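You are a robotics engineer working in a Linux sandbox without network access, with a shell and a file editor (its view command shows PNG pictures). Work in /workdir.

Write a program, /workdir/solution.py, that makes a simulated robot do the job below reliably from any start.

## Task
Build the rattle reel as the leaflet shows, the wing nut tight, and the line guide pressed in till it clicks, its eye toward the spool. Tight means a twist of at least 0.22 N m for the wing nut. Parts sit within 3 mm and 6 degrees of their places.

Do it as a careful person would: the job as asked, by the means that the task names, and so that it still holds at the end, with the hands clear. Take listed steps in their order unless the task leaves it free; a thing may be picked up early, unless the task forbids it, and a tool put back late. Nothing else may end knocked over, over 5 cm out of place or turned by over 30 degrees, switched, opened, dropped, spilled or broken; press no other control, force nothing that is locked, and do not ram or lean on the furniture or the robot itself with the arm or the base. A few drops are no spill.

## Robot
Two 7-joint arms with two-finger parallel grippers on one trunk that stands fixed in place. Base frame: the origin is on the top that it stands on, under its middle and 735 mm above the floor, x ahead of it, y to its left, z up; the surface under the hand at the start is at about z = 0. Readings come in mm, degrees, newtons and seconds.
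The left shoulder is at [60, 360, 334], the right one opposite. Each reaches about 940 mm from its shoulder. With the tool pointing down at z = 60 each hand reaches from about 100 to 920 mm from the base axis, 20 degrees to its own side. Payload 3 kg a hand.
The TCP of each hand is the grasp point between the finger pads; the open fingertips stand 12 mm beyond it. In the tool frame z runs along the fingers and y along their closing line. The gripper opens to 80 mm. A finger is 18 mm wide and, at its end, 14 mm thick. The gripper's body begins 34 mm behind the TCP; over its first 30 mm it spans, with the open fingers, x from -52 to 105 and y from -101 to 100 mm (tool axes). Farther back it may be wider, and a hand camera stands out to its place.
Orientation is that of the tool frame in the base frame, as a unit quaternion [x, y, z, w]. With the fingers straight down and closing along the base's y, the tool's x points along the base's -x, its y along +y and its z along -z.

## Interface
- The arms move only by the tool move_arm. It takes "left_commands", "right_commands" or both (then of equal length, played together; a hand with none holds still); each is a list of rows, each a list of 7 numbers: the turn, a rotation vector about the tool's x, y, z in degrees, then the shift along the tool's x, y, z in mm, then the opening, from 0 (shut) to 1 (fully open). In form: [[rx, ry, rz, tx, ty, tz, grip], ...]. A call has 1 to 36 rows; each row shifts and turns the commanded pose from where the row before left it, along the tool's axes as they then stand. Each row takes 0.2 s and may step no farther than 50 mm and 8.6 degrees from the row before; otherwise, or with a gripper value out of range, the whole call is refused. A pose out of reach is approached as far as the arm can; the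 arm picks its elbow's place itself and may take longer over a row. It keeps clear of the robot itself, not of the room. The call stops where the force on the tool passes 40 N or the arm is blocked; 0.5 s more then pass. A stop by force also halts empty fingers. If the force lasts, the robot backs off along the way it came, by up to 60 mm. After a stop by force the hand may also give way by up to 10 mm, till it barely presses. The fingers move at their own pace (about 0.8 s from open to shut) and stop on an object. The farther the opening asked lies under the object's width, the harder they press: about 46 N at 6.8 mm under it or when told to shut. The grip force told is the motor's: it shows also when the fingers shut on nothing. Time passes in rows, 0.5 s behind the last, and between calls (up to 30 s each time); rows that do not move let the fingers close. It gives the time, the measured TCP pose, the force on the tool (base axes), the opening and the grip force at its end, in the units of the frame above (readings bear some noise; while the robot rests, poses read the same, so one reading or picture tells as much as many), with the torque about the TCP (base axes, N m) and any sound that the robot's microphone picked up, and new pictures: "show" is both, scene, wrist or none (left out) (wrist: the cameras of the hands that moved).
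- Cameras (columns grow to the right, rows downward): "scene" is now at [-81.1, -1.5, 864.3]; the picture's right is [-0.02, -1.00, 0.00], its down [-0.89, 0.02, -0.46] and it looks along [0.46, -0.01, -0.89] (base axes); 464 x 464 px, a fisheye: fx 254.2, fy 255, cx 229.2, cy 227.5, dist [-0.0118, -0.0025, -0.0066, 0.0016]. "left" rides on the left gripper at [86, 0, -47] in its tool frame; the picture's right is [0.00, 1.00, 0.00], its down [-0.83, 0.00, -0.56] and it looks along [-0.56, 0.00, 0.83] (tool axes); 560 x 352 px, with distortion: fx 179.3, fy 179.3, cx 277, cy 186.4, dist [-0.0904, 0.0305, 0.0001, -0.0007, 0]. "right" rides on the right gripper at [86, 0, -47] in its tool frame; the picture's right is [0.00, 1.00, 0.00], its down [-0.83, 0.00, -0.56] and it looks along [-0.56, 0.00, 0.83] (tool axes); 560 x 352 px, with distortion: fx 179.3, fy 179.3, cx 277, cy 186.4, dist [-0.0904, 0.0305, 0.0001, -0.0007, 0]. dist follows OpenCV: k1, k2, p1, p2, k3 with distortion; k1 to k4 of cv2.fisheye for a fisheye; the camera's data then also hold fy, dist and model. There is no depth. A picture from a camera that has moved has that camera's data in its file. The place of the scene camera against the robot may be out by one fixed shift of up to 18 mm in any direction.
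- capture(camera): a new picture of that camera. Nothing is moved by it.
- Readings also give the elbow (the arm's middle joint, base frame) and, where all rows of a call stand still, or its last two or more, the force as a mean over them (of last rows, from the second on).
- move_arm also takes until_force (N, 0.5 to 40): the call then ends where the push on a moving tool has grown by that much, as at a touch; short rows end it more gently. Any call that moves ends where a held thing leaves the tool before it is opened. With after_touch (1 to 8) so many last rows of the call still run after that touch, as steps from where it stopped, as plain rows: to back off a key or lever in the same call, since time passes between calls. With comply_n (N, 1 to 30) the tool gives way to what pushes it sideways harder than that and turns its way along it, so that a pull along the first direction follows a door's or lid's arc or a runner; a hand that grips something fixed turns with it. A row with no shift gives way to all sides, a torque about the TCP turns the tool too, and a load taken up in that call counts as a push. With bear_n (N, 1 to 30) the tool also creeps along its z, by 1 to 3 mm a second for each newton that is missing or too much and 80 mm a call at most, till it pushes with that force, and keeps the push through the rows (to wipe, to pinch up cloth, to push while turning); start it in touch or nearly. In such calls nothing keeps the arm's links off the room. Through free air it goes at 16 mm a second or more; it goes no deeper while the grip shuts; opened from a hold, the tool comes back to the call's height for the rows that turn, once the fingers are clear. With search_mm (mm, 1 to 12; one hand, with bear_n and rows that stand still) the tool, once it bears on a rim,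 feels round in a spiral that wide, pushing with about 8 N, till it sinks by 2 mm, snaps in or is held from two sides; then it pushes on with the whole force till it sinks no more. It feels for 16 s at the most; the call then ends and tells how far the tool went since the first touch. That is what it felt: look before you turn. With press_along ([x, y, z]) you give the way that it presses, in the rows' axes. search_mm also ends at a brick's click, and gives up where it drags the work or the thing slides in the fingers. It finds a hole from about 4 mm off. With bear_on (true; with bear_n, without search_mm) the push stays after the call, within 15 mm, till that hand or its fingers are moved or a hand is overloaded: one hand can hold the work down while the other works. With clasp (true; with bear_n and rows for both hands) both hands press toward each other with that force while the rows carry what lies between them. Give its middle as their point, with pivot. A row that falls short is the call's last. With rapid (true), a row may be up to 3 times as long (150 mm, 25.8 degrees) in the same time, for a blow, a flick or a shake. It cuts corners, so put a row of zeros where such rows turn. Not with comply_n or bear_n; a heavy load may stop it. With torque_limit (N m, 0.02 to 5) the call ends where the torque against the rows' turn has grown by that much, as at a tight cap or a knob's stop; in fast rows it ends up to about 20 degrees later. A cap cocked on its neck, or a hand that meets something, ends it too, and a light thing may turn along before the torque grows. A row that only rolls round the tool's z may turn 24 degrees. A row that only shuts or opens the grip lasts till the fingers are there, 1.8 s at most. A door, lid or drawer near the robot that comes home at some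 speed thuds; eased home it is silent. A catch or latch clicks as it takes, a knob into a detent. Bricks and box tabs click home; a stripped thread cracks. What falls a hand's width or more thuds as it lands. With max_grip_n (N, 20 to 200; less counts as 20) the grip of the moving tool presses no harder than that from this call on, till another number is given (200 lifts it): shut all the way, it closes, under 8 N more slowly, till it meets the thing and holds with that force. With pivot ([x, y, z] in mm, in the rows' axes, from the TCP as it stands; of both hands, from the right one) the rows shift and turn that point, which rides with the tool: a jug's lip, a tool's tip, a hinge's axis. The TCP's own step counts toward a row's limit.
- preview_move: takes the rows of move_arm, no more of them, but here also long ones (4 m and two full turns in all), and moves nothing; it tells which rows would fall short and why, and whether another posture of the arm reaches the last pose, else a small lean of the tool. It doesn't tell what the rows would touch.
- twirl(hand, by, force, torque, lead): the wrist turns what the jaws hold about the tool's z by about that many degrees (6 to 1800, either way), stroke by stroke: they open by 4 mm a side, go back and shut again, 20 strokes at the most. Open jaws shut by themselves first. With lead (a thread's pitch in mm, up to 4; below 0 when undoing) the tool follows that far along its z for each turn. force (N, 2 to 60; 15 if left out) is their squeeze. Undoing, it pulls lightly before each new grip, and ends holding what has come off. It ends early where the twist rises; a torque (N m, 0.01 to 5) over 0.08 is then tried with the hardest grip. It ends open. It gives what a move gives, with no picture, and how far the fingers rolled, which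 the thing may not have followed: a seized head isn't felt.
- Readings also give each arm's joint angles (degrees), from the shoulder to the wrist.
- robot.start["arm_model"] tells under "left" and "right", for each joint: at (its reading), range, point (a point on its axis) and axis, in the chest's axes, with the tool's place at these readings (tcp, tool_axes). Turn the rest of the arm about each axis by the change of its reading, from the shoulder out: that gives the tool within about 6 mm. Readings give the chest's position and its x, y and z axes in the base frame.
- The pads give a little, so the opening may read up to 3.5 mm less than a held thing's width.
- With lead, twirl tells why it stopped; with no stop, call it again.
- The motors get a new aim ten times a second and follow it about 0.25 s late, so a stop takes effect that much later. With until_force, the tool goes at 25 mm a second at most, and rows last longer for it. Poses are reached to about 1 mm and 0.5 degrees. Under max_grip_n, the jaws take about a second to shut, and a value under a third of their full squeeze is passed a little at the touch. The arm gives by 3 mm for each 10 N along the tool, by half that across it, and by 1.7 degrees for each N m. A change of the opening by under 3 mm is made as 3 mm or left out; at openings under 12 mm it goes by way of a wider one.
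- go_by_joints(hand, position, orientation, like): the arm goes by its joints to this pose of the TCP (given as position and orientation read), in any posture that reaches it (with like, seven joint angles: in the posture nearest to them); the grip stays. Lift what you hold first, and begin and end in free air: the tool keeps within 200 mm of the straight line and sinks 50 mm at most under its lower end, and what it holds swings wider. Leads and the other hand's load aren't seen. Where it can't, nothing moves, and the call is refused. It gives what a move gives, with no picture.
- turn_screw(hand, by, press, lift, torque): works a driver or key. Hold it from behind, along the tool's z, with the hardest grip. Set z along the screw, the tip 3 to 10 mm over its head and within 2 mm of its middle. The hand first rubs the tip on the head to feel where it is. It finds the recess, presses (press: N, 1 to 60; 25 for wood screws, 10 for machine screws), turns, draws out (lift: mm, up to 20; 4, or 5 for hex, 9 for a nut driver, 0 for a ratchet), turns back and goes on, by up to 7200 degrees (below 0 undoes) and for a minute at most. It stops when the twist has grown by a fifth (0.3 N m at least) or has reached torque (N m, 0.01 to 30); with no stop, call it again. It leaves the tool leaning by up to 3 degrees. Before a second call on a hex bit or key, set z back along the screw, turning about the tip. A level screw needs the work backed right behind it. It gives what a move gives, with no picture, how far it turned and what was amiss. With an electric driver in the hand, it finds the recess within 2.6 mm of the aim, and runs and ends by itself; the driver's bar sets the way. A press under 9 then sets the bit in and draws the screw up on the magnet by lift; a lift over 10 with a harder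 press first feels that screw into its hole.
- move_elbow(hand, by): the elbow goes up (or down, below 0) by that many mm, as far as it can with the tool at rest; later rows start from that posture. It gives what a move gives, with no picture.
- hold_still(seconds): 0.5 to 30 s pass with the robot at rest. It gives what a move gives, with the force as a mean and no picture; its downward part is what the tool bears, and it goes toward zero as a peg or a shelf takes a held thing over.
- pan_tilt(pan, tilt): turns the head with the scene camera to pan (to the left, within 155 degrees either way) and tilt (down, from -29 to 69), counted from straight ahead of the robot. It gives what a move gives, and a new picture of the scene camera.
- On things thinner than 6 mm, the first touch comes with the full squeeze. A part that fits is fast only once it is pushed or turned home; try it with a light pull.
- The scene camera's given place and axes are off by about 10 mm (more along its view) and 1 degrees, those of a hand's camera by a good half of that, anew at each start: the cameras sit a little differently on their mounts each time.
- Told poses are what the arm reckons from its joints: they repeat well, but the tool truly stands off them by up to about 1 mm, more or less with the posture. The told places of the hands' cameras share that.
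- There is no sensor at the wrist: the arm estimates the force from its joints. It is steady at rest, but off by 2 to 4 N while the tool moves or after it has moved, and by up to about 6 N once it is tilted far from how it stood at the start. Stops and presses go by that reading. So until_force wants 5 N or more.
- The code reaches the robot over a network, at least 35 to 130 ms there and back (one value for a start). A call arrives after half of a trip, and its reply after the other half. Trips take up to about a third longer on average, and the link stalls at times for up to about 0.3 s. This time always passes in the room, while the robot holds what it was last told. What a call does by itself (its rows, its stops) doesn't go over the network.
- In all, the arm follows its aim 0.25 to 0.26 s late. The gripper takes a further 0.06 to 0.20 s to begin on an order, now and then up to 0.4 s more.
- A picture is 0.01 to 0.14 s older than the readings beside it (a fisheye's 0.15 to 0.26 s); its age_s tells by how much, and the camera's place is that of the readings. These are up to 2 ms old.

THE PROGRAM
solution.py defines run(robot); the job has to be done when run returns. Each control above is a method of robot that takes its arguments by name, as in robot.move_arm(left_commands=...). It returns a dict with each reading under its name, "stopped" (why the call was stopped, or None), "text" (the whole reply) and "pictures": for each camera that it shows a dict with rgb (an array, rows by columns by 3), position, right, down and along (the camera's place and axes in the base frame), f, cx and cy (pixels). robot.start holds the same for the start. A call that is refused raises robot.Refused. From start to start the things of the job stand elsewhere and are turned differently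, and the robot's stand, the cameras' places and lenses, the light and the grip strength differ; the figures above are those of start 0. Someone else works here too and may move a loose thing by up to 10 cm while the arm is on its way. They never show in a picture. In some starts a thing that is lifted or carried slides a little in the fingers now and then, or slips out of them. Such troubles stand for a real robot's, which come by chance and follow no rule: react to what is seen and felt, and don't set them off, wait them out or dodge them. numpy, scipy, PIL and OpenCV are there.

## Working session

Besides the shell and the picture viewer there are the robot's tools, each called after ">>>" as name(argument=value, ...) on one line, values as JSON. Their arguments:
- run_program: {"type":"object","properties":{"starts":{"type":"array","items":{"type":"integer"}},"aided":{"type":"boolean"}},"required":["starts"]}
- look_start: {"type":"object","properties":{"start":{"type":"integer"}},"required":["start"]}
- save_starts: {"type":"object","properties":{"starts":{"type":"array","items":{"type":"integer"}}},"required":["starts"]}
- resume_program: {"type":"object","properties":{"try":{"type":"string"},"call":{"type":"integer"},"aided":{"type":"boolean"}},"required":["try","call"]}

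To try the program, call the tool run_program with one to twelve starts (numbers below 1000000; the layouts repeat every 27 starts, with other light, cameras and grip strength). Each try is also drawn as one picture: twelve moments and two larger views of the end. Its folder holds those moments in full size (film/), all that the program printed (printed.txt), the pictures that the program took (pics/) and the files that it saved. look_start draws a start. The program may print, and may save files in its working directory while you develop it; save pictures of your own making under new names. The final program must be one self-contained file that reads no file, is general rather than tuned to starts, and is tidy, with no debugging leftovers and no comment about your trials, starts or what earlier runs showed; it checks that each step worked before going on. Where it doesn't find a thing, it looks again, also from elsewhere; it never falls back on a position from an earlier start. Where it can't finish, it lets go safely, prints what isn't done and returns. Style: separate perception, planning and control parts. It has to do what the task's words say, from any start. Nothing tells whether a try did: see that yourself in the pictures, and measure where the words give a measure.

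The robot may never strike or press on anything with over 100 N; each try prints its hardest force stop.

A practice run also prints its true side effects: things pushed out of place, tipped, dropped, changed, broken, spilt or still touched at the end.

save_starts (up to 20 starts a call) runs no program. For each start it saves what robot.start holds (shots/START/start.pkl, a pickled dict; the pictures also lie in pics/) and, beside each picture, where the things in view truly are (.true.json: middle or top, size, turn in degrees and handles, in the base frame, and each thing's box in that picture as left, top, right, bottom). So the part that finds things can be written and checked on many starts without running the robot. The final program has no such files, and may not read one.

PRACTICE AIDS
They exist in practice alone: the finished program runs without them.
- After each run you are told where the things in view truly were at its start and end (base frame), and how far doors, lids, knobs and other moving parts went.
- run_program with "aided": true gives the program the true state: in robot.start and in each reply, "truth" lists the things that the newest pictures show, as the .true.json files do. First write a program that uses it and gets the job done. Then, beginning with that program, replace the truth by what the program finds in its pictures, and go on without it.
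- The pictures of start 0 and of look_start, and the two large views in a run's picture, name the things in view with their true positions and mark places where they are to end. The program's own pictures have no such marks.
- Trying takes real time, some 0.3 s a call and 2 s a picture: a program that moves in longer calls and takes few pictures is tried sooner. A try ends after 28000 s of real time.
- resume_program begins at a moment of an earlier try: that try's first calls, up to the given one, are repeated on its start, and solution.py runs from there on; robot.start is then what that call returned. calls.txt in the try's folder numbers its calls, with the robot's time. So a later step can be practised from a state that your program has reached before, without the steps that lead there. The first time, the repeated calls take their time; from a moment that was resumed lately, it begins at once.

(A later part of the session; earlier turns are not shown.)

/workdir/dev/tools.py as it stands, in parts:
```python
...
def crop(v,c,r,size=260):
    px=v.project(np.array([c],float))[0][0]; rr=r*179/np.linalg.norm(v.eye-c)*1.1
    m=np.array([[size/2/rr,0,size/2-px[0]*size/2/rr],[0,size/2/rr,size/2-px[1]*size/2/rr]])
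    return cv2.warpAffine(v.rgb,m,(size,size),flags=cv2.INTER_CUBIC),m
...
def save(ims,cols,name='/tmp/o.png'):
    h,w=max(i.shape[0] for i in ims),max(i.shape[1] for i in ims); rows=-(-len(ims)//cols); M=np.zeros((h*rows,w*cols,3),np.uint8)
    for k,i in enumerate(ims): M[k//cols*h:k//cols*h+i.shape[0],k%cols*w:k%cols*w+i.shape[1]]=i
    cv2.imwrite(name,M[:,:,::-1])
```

>>> run_program(starts=[417,418,419,420,421,422,423,424,425,426,427,428])

```text
start 417: the program ran to its end; ended at 942 s after 527 calls; force stops 0; side effects: none; picture: runs/086_start417/film.png
truly, at the start (base frame, mm): spool spacer middle [414.0, -279.0, 18.0], turned -161.0 degrees; spool bushing middle [377.0, -111.0, 47.0], turned -45.0 degrees; red spool half middle [91.0, -116.0, 34.0], turned 53.0 degrees; cream spool half middle [215.0, -308.0, 19.0], turned -101.0 degrees; reel bell middle [373.0, -179.0, 21.0], turned -130.0 degrees; reel bell middle [466.0, -142.0, 21.0], turned 137.0 degrees; reel bell middle [320.0, -341.0, 21.0], turned 33.0 degrees; spool rung middle [451.0, -249.0, 42.0], turned -45.0 degrees; spool rung middle [487.0, -284.0, 42.0], turned -45.0 degrees; spool rung middle [522.0, -320.0, 42.0], turned -45.0 degrees; spool rung middle [490.0, -210.0, 42.0], turned -45.0 degrees; spool rung middle [525.0, -245.0, 42.0], turned -45.0 degrees; spool rung middle [561.0, -281.0, 42.0], turned -45.0 degrees; drag washer middle [419.0, -153.0, 22.0], turned -45.0 degrees; wing nut middle [645.0, -257.0, 10.0], turned 50.0 degrees; line guide middle [430.0, -411.0, 49.0], turned -45.0 degrees
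truly, at the end (base frame, mm): red spool half middle [303.0, -215.0, 65.0], turned 75.0 degrees; cream spool half middle [303.0, -215.0, 99.0], turned 15.0 degrees; spool rung middle [312.0, -179.0, 73.0], turned -44.0 degrees; spool rung middle [276.0, -189.0, 73.0], turned -35.0 degrees; spool rung middle [339.0, -205.0, 73.0], turned -130.0 degrees; spool rung middle [293.0, -252.0, 73.0], turned -57.0 degrees; spool rung middle [266.0, -226.0, 73.0], turned -104.0 degrees; drag washer middle [303.0, -215.0, 113.0], turned -62.0 degrees; wing nut middle [304.0, -215.0, 125.0], turned 157.0 degrees; line guide middle [248.0, -158.0, 52.0], turned -45.0 degrees
The reel is built.

start 418: the program ran to its end; ended at 1108 s after 631 calls; force stops 0; side effects: none; picture: runs/086_start418/film.png
truly, at the start (base frame, mm): spool spacer middle [374.0, -274.0, 18.0], turned -156.0 degrees; spool bushing middle [377.0, -111.0, 47.0], turned -45.0 degrees; red spool half middle [89.0, -147.0, 33.0], turned -134.0 degrees; cream spool half middle [262.0, -19.0, 24.0], turned -136.0 degrees; reel bell middle [361.0, -318.0, 21.0], turned 84.0 degrees; reel bell middle [606.0, -231.0, 9.0], turned 149.0 degrees; spool rung middle [451.0, -249.0, 42.0], turned -45.0 degrees; spool rung middle [487.0, -284.0, 42.0], turned -45.0 degrees; spool rung middle [522.0, -320.0, 42.0], turned -45.0 degrees; spool rung middle [490.0, -210.0, 42.0], turned -45.0 degrees; spool rung middle [525.0, -245.0, 42.0], turned -45.0 degrees; spool rung middle [561.0, -281.0, 42.0], turned -45.0 degrees; drag washer middle [419.0, -153.0, 22.0], turned -45.0 degrees; wing nut middle [652.0, -253.0, 10.0], turned 75.0 degrees; line guide middle [430.0, -411.0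, 49.0], turned -45.0 degrees; reel leaflet middle [498.0, 16.0, 133.0], turned -44.0 degrees
truly, at the end (base frame, mm): red spool half middle [304.0, -215.0, 65.0], turned -46.0 degrees; cream spool half middle [304.0, -214.0, 99.0], turned -165.0 degrees; spool rung middle [268.0, -224.0, 73.0], turned -17.0 degrees; spool rung middle [341.0, -205.0, 73.0], turned -45.0 degrees; spool rung middle [278.0, -188.0, 73.0], turned -61.0 degrees; spool rung middle [331.0, -242.0, 73.0], turned -61.0 degrees; spool rung middle [294.0, -251.0, 73.0], turned -108.0 degrees; spool rung middle [315.0, -178.0, 73.0], turned -90.0 degrees; drag washer middle [304.0, -214.0, 113.0], turned -62.0 degrees; wing nut middle [304.0, -214.0, 125.0], turned -40.0 degrees; reel leaflet middle [498.0, 16.0, 133.0], turned -44.0 degrees
The reel is built.

start 419: the program ran to its end; ended at 946 s after 531 calls; force stops 0; side effects: none; picture: runs/086_start419/film.png
truly, at the start (base frame, mm): spool spacer middle [245.0, -275.0, 18.0], turned -43.0 degrees; spool bushing middle [377.0, -111.0, 47.0], turned -45.0 degrees; red spool half middle [139.0, -115.0, 34.0], turned -131.0 degrees; cream spool half middle [183.0, 16.0, 24.0], turned 139.0 degrees; reel bell middle [295.0, -118.0, 21.0], turned -152.0 degrees; reel bell middle [170.0, -267.0, 9.0], turned 148.0 degrees; reel bell middle [249.0, -331.0, 9.0], turned -163.0 degrees; spool rung middle [451.0, -249.0, 42.0], turned -45.0 degrees; spool rung middle [487.0, -284.0, 42.0], turned -45.0 degrees; spool rung middle [522.0, -320.0, 42.0], turned -45.0 degrees; spool rung middle [490.0, -210.0, 42.0], turned -45.0 degrees; spool rung middle [525.0, -245.0, 42.0], turned -45.0 degrees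; spool rung middle [561.0, -281.0, 42.0], turned -45.0 degrees; drag washer middle [419.0, -153.0, 22.0], turned -45.0 degrees; wing nut middle [414.0, -311.0, 22.0], turned -150.0 degrees; line guide middle [430.0, -411.0, 49.0], turned -45.0 degrees
truly, at the end (base frame, mm): red spool half middle [303.0, -215.0, 65.0], turned -167.0 degrees; cream spool half middle [303.0, -215.0, 99.0], turned 13.0 degrees; spool rung middle [277.0, -187.0, 73.0], turned -77.0 degrees; spool rung middle [314.0, -179.0, 73.0], turned -59.0 degrees; spool rung middle [340.0, -207.0, 73.0], turned -167.0 degrees; spool rung middle [292.0, -251.0, 73.0], turned -30.0 degrees; spool rung middle [266.0, -224.0, 73.0], turned -59.0 degrees; spool rung middle [328.0, -243.0, 73.0], turned -149.0 degrees; drag washer middle [303.0, -215.0, 113.0], turned -62.0 degrees; wing nut middle [303.0, -215.0, 125.0], turned -164.0 degrees; reel leaflet middle [516.0, 6.0, 133.0], turned -46.0 degrees
The reel is built.

start 420: the program ran to its end; ended at 960 s after 560 calls; force stops 0; side effects: none; picture: runs/086_start420/film.png
truly, at the start (base frame, mm): spool spacer middle [545.0, -441.0, 6.0], turned 135.0 degrees; spool bushing middle [377.0, -111.0, 47.0], turned -45.0 degrees; red spool half middle [142.0, -231.0, 30.0], turned 11.0 degrees; cream spool half middle [238.0, 26.0, 24.0], turned -45.0 degrees; reel bell middle [291.0, -373.0, 9.0], turned 104.0 degrees; reel bell middle [444.0, -496.0, 9.0], turned 2.0 degrees; reel bell middle [202.0, -307.0, 9.0], turned -167.0 degrees; spool rung middle [451.0, -249.0, 42.0], turned -45.0 degrees; spool rung middle [487.0, -284.0, 42.0], turned -45.0 degrees; spool rung middle [522.0, -320.0, 42.0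], turned -45.0 degrees; spool rung middle [490.0, -210.0, 42.0], turned -45.0 degrees; spool rung middle [525.0, -245.0, 42.0], turned -45.0 degrees; spool rung middle [561.0, -281.0, 42.0], turned -45.0 degrees; drag washer middle [419.0, -153.0, 22.0], turned -45.0 degrees; wing nut middle [402.0, -393.0, 22.0], turned -127.0 degrees; line guide middle [430.0, -411.0, 49.0], turned -45.0 degrees
truly, at the end (base frame, mm): red spool half middle [303.0, -215.0, 65.0], turned -45.0 degrees; cream spool half middle [304.0, -215.0, 99.0], turned -45.0 degrees; spool rung middle [331.0, -242.0, 73.0], turned -15.0 degrees; spool rung middle [277.0, -188.0, 73.0], turned -41.0 degrees; spool rung middle [294.0, -252.0, 73.0], turned -105.0 degrees; spool rung middle [313.0, -178.0, 73.0], turned -59.0 degrees; spool rung middle [340.0, -205.0, 73.0], turned -74.0 degrees; drag washer middle [303.0, -215.0, 113.0], turned -48.0 degrees; wing nut middle [304.0, -215.0, 125.0], turned -134.0 degrees; line guide middle [248.0, -158.0, 52.0], turned -46.0 degrees; reel leaflet middle [510.0, 14.0, 133.0], turned -44.0 degrees
The reel is built.

start 421: the program ran to its end; ended at 1048 s after 581 calls; force stops 0; side effects: none; picture: runs/086_start421/film.png
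truly, at the start (base frame, mm): spool spacer middle [197.0, -92.0, 18.0], turned -39.0 degrees; spool bushing middle [377.0, -111.0, 47.0], turned -45.0 degrees; red spool half middle [91.0, -160.0, 31.0], turned -41.0 degrees; cream spool half middle [238.0, 25.0, 24.0], turned -45.0 degrees; reel bell middle [501.0, -354.0, 21.0], turned 54.0 degrees; reel bell middle [170.0, -264.0, 9.0], turned -70.0 degrees; reel bell middle [387.0, -406.0, 21.0], turned -81.0 degrees; spool rung middle [451.0, -249.0, 42.0], turned -45.0 degrees; spool rung middle [486.0, -284.0, 42.0], turned -45.0 degrees; spool rung middle [522.0, -320.0, 42.0], turned -45.0 degrees; spool rung middle [490.0, -210.0, 42.0], turned -45.0 degrees; spool rung middle [525.0, -245.0, 42.0], turned -45.0 degrees; spool rung middle [561.0, -281.0, 42.0], turned -45.0 degrees; drag washer middle [419.0, -153.0, 22.0], turned -45.0 degrees; wing nut middle [335.0, -419.0, 10.0], turned -29.0 degrees; line guide middle [430.0, -412.0, 49.0], turned -45.0 degrees
truly, at the end (base frame, mm): red spool half middle [304.0, -216.0, 65.0], turned -45.0 degrees; cream spool half middle [303.0, -216.0, 99.0], turned -45.0 degrees; spool rung middle [313.0, -179.0, 73.0], turned -45.0 degrees; spool rung middle [277.0, -189.0, 73.0], turned -60.0 degrees; spool rung middle [340.0, -206.0, 73.0], turned -133.0 degrees; spool rung middle [294.0, -252.0, 73.0], turned -108.0 degrees; spool rung middle [267.0, -226.0, 73.0], turned -46.0 degrees; spool rung middle [331.0, -243.0, 73.0], turned 105.0 degrees; drag washer middle [304.0, -216.0, 113.0], turned 42.0 degrees; wing nut middle [304.0, -216.0, 125.0], turned -46.0 degrees; reel leaflet middle [517.0, 11.0, 133.0], turned -43.0 degrees
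Trying again: the fingers missed the bell.
The reel is built.

start 422: the program ran to its end; ended at 1101 s after 602 calls; force stops 0; side effects: none; picture: runs/086_start422/film.png
truly, at the start (base frame, mm): spool spacer middle [435.0, -220.0, 18.0], turned -35.0 degrees; spool bushing middle [377.0, -111.0, 47.0], turned -45.0 degrees; red spool half middle [115.0, -99.0, 34.0], turned 73.0 degrees; cream spool half middle [238.0, 26.0, 24.0], turned -45.0 degrees; reel bell middle [249.0, -263.0, 21.0], turned -98.0 degrees; reel bell middle [626.0, -238.0, 7.0], turned 43.0 degrees; reel bell middle [490.0, -484.0, 9.0], turned -30.0 degrees; spool rung middle [451.0, -249.0, 42.0], turned -45.0 degrees; spool rung middle [487.0, -284.0, 42.0], turned -45.0 degrees; spool rung middle [522.0, -320.0, 42.0], turned -45.0 degrees; spool rung middle [490.0, -210.0, 42.0], turned -45.0 degrees; spool rung middle [525.0, -245.0, 42.0], turned -45.0 degrees; spool rung middle [561.0, -281.0, 42.0], turned -45.0 degrees; drag washer middle [419.0, -153.0, 22.0], turned -45.0 degrees; wing nut middle [549.0, -365.0, 10.0], turned 54.0 degrees; line guide middle [430.0, -411.0, 49.0], turned -45.0 degrees
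truly, at the end (base frame, mm): red spool half middle [304.0, -215.0, 65.0], turned -161.0 degrees; cream spool half middle [304.0, -215.0, 99.0], turned -101.0 degrees; spool rung middle [340.0, -203.0, 73.0], turned -86.0 degrees; spool rung middle [275.0, -190.0, 73.0], turned -75.0 degrees; spool rung middle [333.0, -241.0, 73.0], turned -36.0 degrees; spool rung middle [296.0, -253.0, 73.0], turned -61.0 degrees; spool rung middle [311.0, -178.0, 73.0], turned -54.0 degrees; drag washer middle [303.0, -215.0, 113.0], turned -33.0 degrees; wing nut middle [303.0, -215.0, 125.0], turned 52.0 degrees; line guide middle [248.0, -157.0, 52.0], turned -44.0 degrees; reel leaflet middle [507.0, 25.0, 133.0], turned -44.0 degrees
Trying again: the bell isn't where it was.
The reel is built.

start 423: the program ran to its end; ended at 1226 s after 650 calls; force stops 0; side effects: none; picture: runs/086_start423/film.png
truly, at the start (base frame, mm): spool spacer middle [269.0, -63.0, 18.0], turned 17.0 degrees; spool bushing middle [377.0, -111.0, 47.0], turned -45.0 degrees; red spool half middle [93.0, -127.0, 34.0], turned 61.0 degrees; cream spool half middle [238.0, 26.0, 24.0], turned -45.0 degrees; reel bell middle [304.0, -368.0, 9.0], turned -87.0 degrees; reel bell middle [602.0, -257.0, 21.0], turned -78.0 degrees; reel bell middle [365.0, -331.0, 21.0], turned 102.0 degrees; spool rung middle [451.0, -249.0, 42.0], turned -45.0 degrees; spool rung middle [487.0, -284.0, 42.0], turned -45.0 degrees; spool rung middle [522.0, -320.0, 42.0], turned -45.0 degrees; spool rung middle [490.0, -210.0, 42.0], turned -45.0 degrees; spool rung middle [525.0, -245.0, 42.0], turned -45.0 degrees; spool rung middle [561.0, -281.0, 42.0], turned -45.0 degrees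; drag washer middle [419.0, -153.0, 22.0], turned -45.0 degrees; wing nut middle [373.0, -466.0, 10.0], turned 169.0 degrees; line guide middle [430.0, -411.0, 49.0], turned -45.0 degrees
truly, at the end (base frame, mm): red spool half middle [302.0, -214.0, 65.0], turned 74.0 degrees; cream spool half middle [303.0, -214.0, 99.0], turned -46.0 degrees; spool rung middle [265.0, -223.0, 73.0], turned -31.0 degrees; spool rung middle [276.0, -187.0, 73.0], turned -62.0 degrees; spool rung middle [339.0, -205.0, 73.0], turned 25.0 degrees; spool rung middle [313.0, -178.0, 73.0], turned -106.0 degrees; spool rung middle [292.0, -251.0, 73.0], turned -93.0 degrees; spool rung middle [329.0, -242.0, 73.0], turned 106.0 degrees; drag washer middle [303.0, -214.0, 113.0], turned -105.0 degrees; wing nut middle [303.0, -214.0, 125.0], turned -123.0 degrees; line guide middle [247.0, -157.0, 52.0], turned -48.0 degrees; reel leaflet middle [506.0, 14.0, 133.0], turned -46.0 degrees
Trying again: the rung slipped out of the fingers.
Trying again: the cream half slipped out of the fingers.
The reel is built.

start 424: the program ran to its end; ended at 1060 s after 593 calls; force stops 0; side effects: none; picture: runs/086_start424/film.png
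truly, at the start (base frame, mm): spool spacer middle [347.0, -302.0, 18.0], turned 150.0 degrees; spool bushing middle [377.0, -111.0, 47.0], turned -45.0 degrees; red spool half middle [127.0, -104.0, 34.0], turned -32.0 degrees; cream spool half middle [238.0, 26.0, 24.0], turned -45.0 degrees; reel bell middle [180.0, -206.0, 21.0], turned -168.0 degrees; reel bell middle [385.0, -462.0, 9.0], turned -68.0 degrees; reel bell middle [252.0, -269.0, 21.0], turned 29.0 degrees; spool rung middle [451.0, -249.0, 42.0], turned -45.0 degrees; spool rung middle [487.0, -284.0, 42.0], turned -45.0 degrees; spool rung middle [522.0, -320.0, 42.0], turned -45.0 degrees; spool rung middle [490.0, -210.0, 42.0], turned -45.0 degrees; spool rung middle [525.0, -245.0, 42.0], turned -45.0 degrees; spool rung middle [561.0, -281.0, 42.0], turned -45.0 degrees; drag washer middle [419.0, -153.0, 22.0], turned -45.0 degrees; wing nut middle [295.0, -409.0, 10.0], turned 163.0 degrees; line guide middle [430.0, -411.0, 49.0], turned -45.0 degrees
truly, at the end (base frame, mm): red spool half middle [304.0, -216.0, 65.0], turned 74.0 degrees; cream spool half middle [304.0, -216.0, 99.0], turned 14.0 degrees; spool rung middle [294.0, -252.0, 73.0], turned -108.0 degrees; spool rung middle [341.0, -206.0, 73.0], turned -61.0 degrees; spool rung middle [278.0, -189.0, 73.0], turned -61.0 degrees; spool rung middle [267.0, -225.0, 73.0], turned -63.0 degrees; spool rung middle [331.0, -243.0, 73.0], turned -61.0 degrees; spool rung middle [315.0, -179.0, 73.0], turned -106.0 degrees; drag washer middle [304.0, -216.0, 113.0], turned 45.0 degrees; wing nut middle [304.0, -215.0, 125.0], turned -178.0 degrees; reel leaflet middle [519.0, 19.0, 133.0], turned -45.0 degrees
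Trying again: the bell isn't where it was.
The reel is built.

start 425: the program ran to its end; ended at 977 s after 544 calls; force stops 0; side effects: none; picture: runs/086_start425/film.png
truly, at the start (base frame, mm): spool spacer middle [402.0, -312.0, 18.0], turned -25.0 degrees; spool bushing middle [377.0, -111.0, 47.0], turned -45.0 degrees; red spool half middle [144.0, -69.0, 34.0], turned -45.0 degrees; cream spool half middle [238.0, 26.0, 24.0], turned -45.0 degrees; reel bell middle [525.0, -184.0, 21.0], turned 159.0 degrees; reel bell middle [491.0, -407.0, 9.0], turned -12.0 degrees; reel bell middle [561.0, -368.0, 9.0], turned -69.0 degrees; spool rung middle [451.0, -249.0, 42.0], turned -45.0 degrees; spool rung middle [487.0, -284.0, 42.0], turned -45.0 degrees; spool rung middle [522.0, -320.0, 42.0], turned -45.0 degrees; spool rung middle [490.0, -210.0, 42.0], turned -45.0 degrees; spool rung middle [525.0, -245.0, 42.0], turned -45.0 degrees; spool rung middle [561.0, -281.0, 42.0], turned -45.0 degrees; drag washer middle [419.0, -153.0, 22.0], turned -45.0 degrees; wing nut middle [348.0, -444.0, 10.0], turned -156.0 degrees; line guide middle [430.0, -411.0, 49.0], turned -45.0 degrees
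truly, at the end (base frame, mm): red spool half middle [303.0, -214.0, 65.0], turned -45.0 degrees; cream spool half middle [303.0, -215.0, 99.0], turned -46.0 degrees; spool rung middle [313.0, -178.0, 73.0], turned -48.0 degrees; spool rung middle [277.0, -187.0, 73.0], turned -61.0 degrees; spool rung middle [340.0, -205.0, 73.0], turned -136.0 degrees; spool rung middle [266.0, -224.0, 73.0], turned -30.0 degrees; spool rung middle [293.0, -251.0, 73.0], turned -109.0 degrees; spool rung middle [330.0, -242.0, 73.0], turned 164.0 degrees; drag washer middle [304.0, -214.0, 113.0], turned -46.0 degrees; wing nut middle [304.0, -215.0, 125.0], turned -179.0 degrees; reel leaflet middle [506.0, 33.0, 133.0], turned -45.0 degrees
The reel is built.

start 426: the program ran to its end; ended at 1048 s after 576 calls; force stops 0; side effects: none; picture: runs/086_start426/film.png
truly, at the start (base frame, mm): spool spacer middle [221.0, -260.0, 18.0], turned 43.0 degrees; spool bushing middle [377.0, -111.0, 47.0], turned -45.0 degrees; red spool half middle [144.0, -69.0, 34.0], turned -45.0 degrees; cream spool half middle [238.0, 26.0, 24.0], turned -45.0 degrees; reel bell middle [576.0, -249.0, 21.0], turned -111.0 degrees; reel bell middle [252.0, -356.0, 7.0], turned -64.0 degrees; spool rung middle [451.0, -249.0, 42.0], turned -45.0 degrees; spool rung middle [487.0, -284.0, 42.0], turned -45.0 degrees; spool rung middle [522.0, -320.0, 42.0], turned -45.0 degrees; spool rung middle [490.0, -210.0, 42.0], turned -45.0 degrees; spool rung middle [525.0, -245.0, 42.0], turned -45.0 degrees; spool rung middle [561.0, -281.0, 42.0], turned -45.0 degrees; drag washer middle [419.0, -153.0, 22.0], turned -45.0 degrees; wing nut middle [354.0, -303.0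, 22.0], turned -50.0 degrees; line guide middle [430.0, -411.0, 49.0], turned -45.0 degrees; reel leaflet middle [523.0, 13.0, 133.0], turned -43.0 degrees
truly, at the end (base frame, mm): red spool half middle [303.0, -216.0, 65.0], turned -46.0 degrees; cream spool half middle [304.0, -216.0, 99.0], turned -107.0 degrees; spool rung middle [314.0, -180.0, 73.0], turned -48.0 degrees; spool rung middle [277.0, -188.0, 73.0], turned -60.0 degrees; spool rung middle [340.0, -207.0, 73.0], turned -134.0 degrees; spool rung middle [293.0, -253.0, 73.0], turned -108.0 degrees; spool rung middle [267.0, -225.0, 73.0], turned -47.0 degrees; spool rung middle [330.0, -244.0, 73.0], turned -63.0 degrees; drag washer middle [304.0, -216.0, 113.0], turned -17.0 degrees; wing nut middle [304.0, -215.0, 125.0], turned -124.0 degrees; line guide middle [248.0, -158.0, 52.0], turned -46.0 degrees; reel leaflet middle [523.0, 13.0, 133.0], turned -43.0 degrees
The reel is built.

start 427: the program ran to its end; ended at 1092 s after 602 calls; force stops 0; side effects: none; picture: runs/086_start427/film.png
truly, at the start (base frame, mm): spool spacer middle [334.0, -113.0, 18.0], turned -45.0 degrees; spool bushing middle [377.0, -111.0, 47.0], turned -45.0 degrees; red spool half middle [92.0, -133.0, 34.0], turned 10.0 degrees; cream spool half middle [242.0, -14.0, 24.0], turned 47.0 degrees; reel bell middle [499.0, -370.0, 21.0], turned -24.0 degrees; reel bell middle [576.0, -341.0, 9.0], turned -31.0 degrees; reel bell middle [408.0, -469.0, 9.0], turned 46.0 degrees; spool rung middle [451.0, -249.0, 42.0], turned -45.0 degrees; spool rung middle [487.0, -284.0, 42.0], turned -45.0 degrees; spool rung middle [522.0, -320.0, 42.0], turned -45.0 degrees; spool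 rung middle [490.0, -210.0, 42.0], turned -45.0 degrees; spool rung middle [525.0, -245.0, 42.0], turned -45.0 degrees; spool rung middle [561.0, -281.0, 42.0], turned -45.0 degrees; drag washer middle [419.0, -153.0, 22.0], turned -45.0 degrees; wing nut middle [234.0, -267.0, 22.0], turned -57.0 degrees; line guide middle [430.0, -411.0, 49.0], turned -45.0 degrees
truly, at the end (base frame, mm): red spool half middle [305.0, -217.0, 65.0], turned -46.0 degrees; cream spool half middle [304.0, -217.0, 99.0], turned 15.0 degrees; spool rung middle [332.0, -244.0, 73.0], turned -46.0 degrees; spool rung middle [342.0, -207.0, 73.0], turned -31.0 degrees; spool rung middle [295.0, -253.0, 73.0], turned 105.0 degrees; spool rung middle [315.0, -180.0, 73.0], turned -91.0 degrees; spool rung middle [278.0, -189.0, 73.0], turned -61.0 degrees; spool rung middle [268.0, -226.0, 73.0], turned -18.0 degrees; drag washer middle [305.0, -216.0, 113.0], turned 43.0 degrees; wing nut middle [304.0, -216.0, 125.0], turned -59.0 degrees; line guide middle [248.0, -158.0, 52.0], turned -45.0 degrees; reel leaflet middle [521.0, 22.0, 133.0], turned -45.0 degrees
Trying again: the fingers missed the bell.
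The reel is built.

start 428: the program ran to its end; ended at 1010 s after 575 calls; force stops 0; side effects: none; picture: runs/086_start428/film.png
truly, at the start (base frame, mm): spool spacer middle [386.0, -335.0, 18.0], turned 121.0 degrees; spool bushing middle [377.0, -111.0, 47.0], turned -45.0 degrees; red spool half middle [222.0, -291.0, 31.0], turned -129.0 degrees; cream spool half middle [238.0, 26.0, 24.0], turned -45.0 degrees; reel bell middle [454.0, -187.0, 21.0], turned -29.0 degrees; reel bell middle [373.0, -178.0, 21.0], turned 53.0 degrees; reel bell middle [494.0, -334.0, 21.0], turned 146.0 degrees; spool rung middle [451.0, -249.0, 42.0], turned -45.0 degrees; spool rung middle [487.0, -284.0, 42.0], turned -45.0 degrees; spool rung middle [522.0, -320.0, 42.0], turned -45.0 degrees; spool rung middle [490.0, -210.0, 42.0], turned -45.0 degrees; spool rung middle [525.0, -245.0, 42.0], turned -45.0 degrees; spool rung middle [561.0, -281.0, 42.0], turned -45.0 degrees; drag washer middle [419.0, -153.0, 22.0], turned -45.0 degrees; wing nut middle [577.0, -328.0, 13.0], turned 108.0 degrees; line guide middle [430.0, -411.0, 49.0], turned -45.0 degrees
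truly, at the end (base frame, mm): red spool half middle [303.0, -214.0, 65.0], turned -47.0 degrees; cream spool half middle [302.0, -214.0, 99.0], turned -107.0 degrees; spool rung middle [266.0, -223.0, 73.0], turned -18.0 degrees; spool rung middle [339.0, -206.0, 73.0], turned -61.0 degrees; spool rung middle [276.0, -186.0, 73.0], turned -47.0 degrees; spool rung middle [328.0, -242.0, 73.0], turned -63.0 degrees; spool rung middle [314.0, -178.0, 73.0], turned -106.0 degrees; drag washer middle [303.0, -214.0, 113.0], turned -78.0 degrees; wing nut middle [303.0, -214.0, 125.0], turned -61.0 degrees; line guide middle [247.0, -157.0, 52.0], turned -45.0 degrees; reel leaflet middle [498.0, 27.0, 133.0], turned -43.0 degrees
The reel is built.
```

```bash
cd /workdir; cmp solution.py dev/solution_086.py && cmp solution.py runs/086_start428/solution.py && echo "solution.py is the version that ran"; python3 - <<'EOF'
from PIL import Image, ImageDraw
import glob
W=Image.new('RGB',(420*4,352*3))
for i,s in enumerate(range(417,429)):
    f=sorted(glob.glob(f'runs/086_start{s}/pics/*.png'))[-1]
    im=Image.open(f).convert('RGB').crop((70,0,490,352)); ImageDraw.Draw(im).text((4,4),str(s),fill=(255,255,0))
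    W.paste(im,(420*(i%4),352*(i//4)))
W.save('pics/m086.png')
EOF
grep -c move_elbow runs/086_start*/calls.txt | tr '\n' ' '; cat runs/086_start*/printed.txt | sort | uniq -c
```

```text
solution.py is the version that ran
runs/086_start417/calls.txt:0 runs/086_start418/calls.txt:0 runs/086_start419/calls.txt:0 runs/086_start420/calls.txt:0 runs/086_start421/calls.txt:0 runs/086_start422/calls.txt:0 runs/086_start423/calls.txt:0 runs/086_start424/calls.txt:0 runs/086_start425/calls.txt:0 runs/086_start426/calls.txt:0 runs/086_start427/calls.txt:0 runs/086_start428/calls.txt:0      12 The reel is built.
      2 Trying again: the bell isn't where it was.
      1 Trying again: the cream half slipped out of the fingers.
      2 Trying again: the fingers missed the bell.
      1 Trying again: the rung slipped out of the fingers.
```

View /workdir/pics/m086.png

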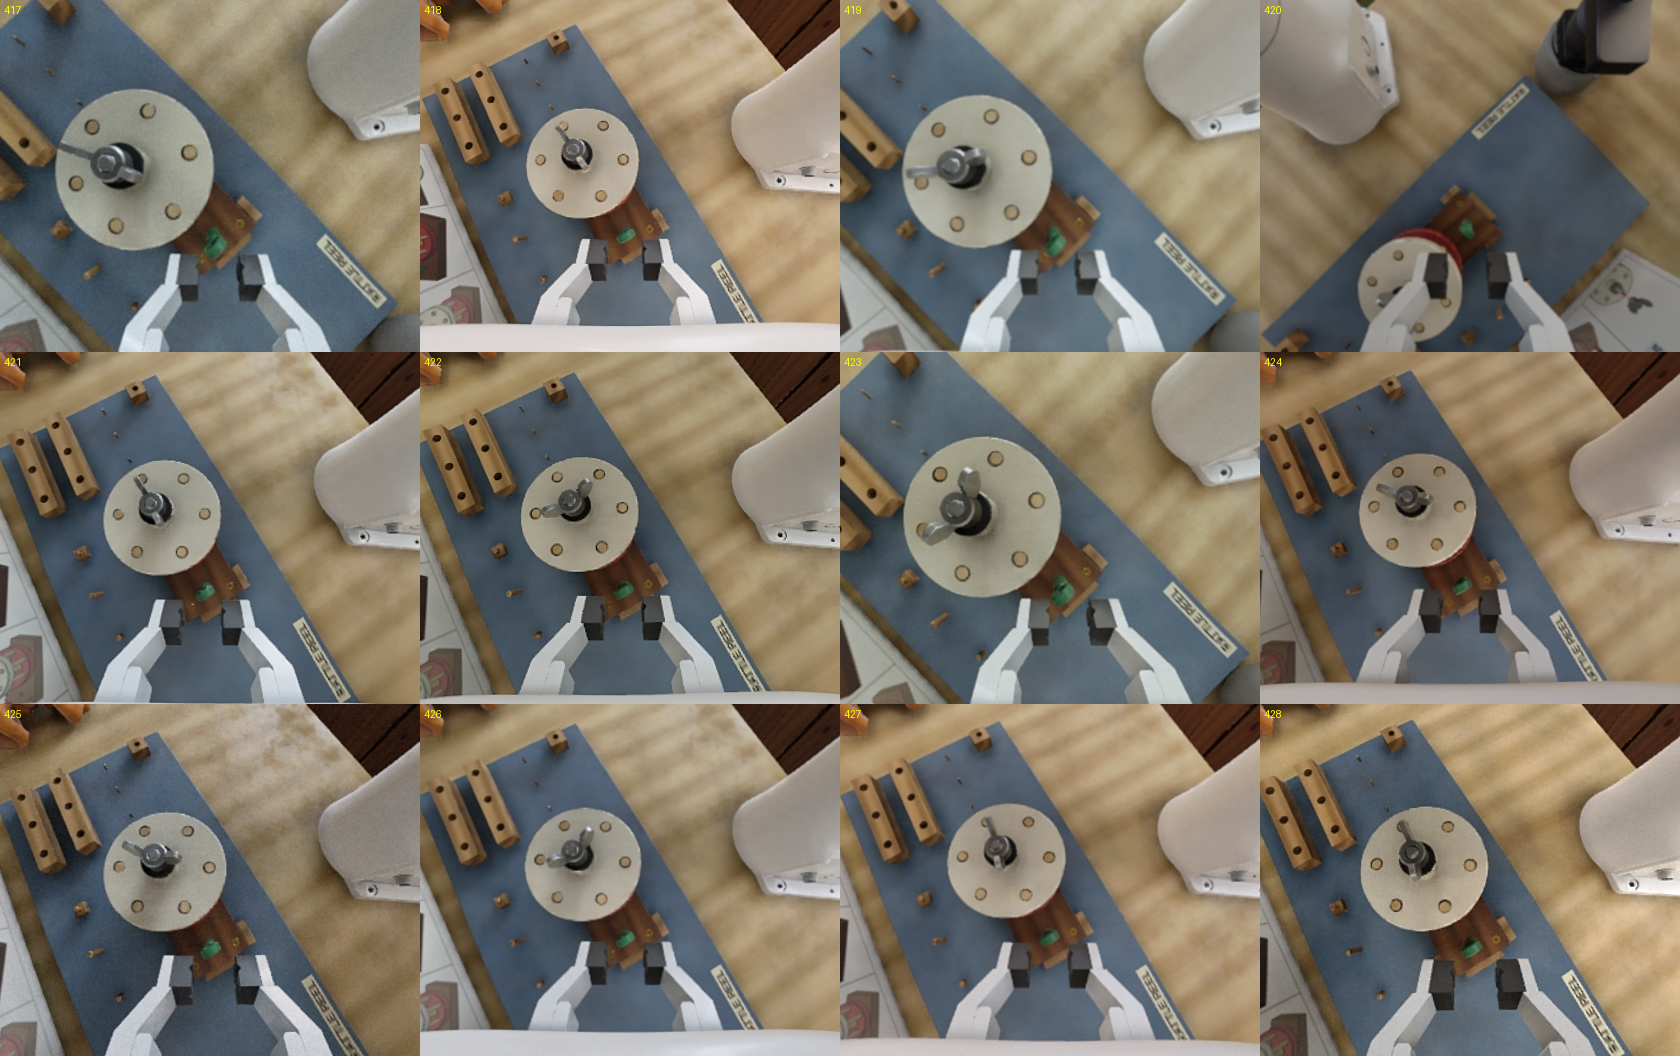

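```bash
cd /workdir && cmp solution.py dev/solution_086.py && echo identical && python3 -m py_compile solution.py && echo compiles && wc -l solution.py && grep -nE "open\(|pickle|truth|imwrite|imread|np\.load|np\.save|\.save\(" solution.py | head -20; ls
```

```text
identical
compiles
2632 solution.py
__pycache__
dev
pics
runs
shots
solution.py
src
start0
```

View /workdir/pics/m086.png

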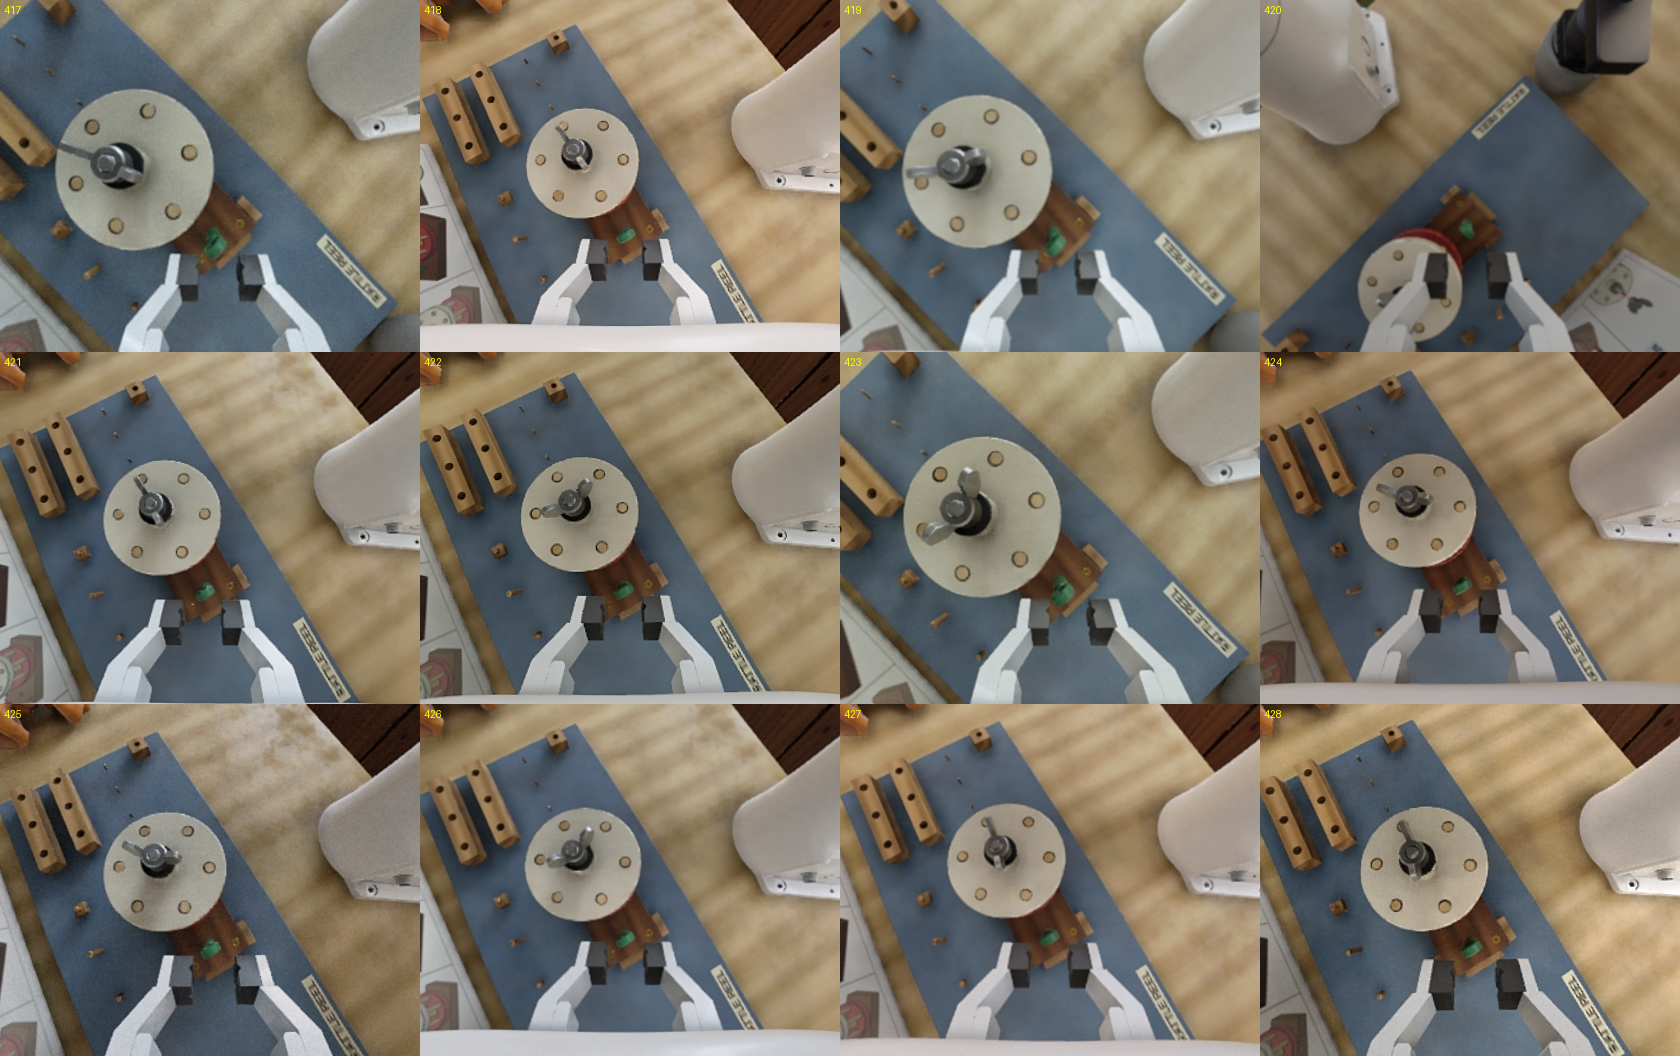

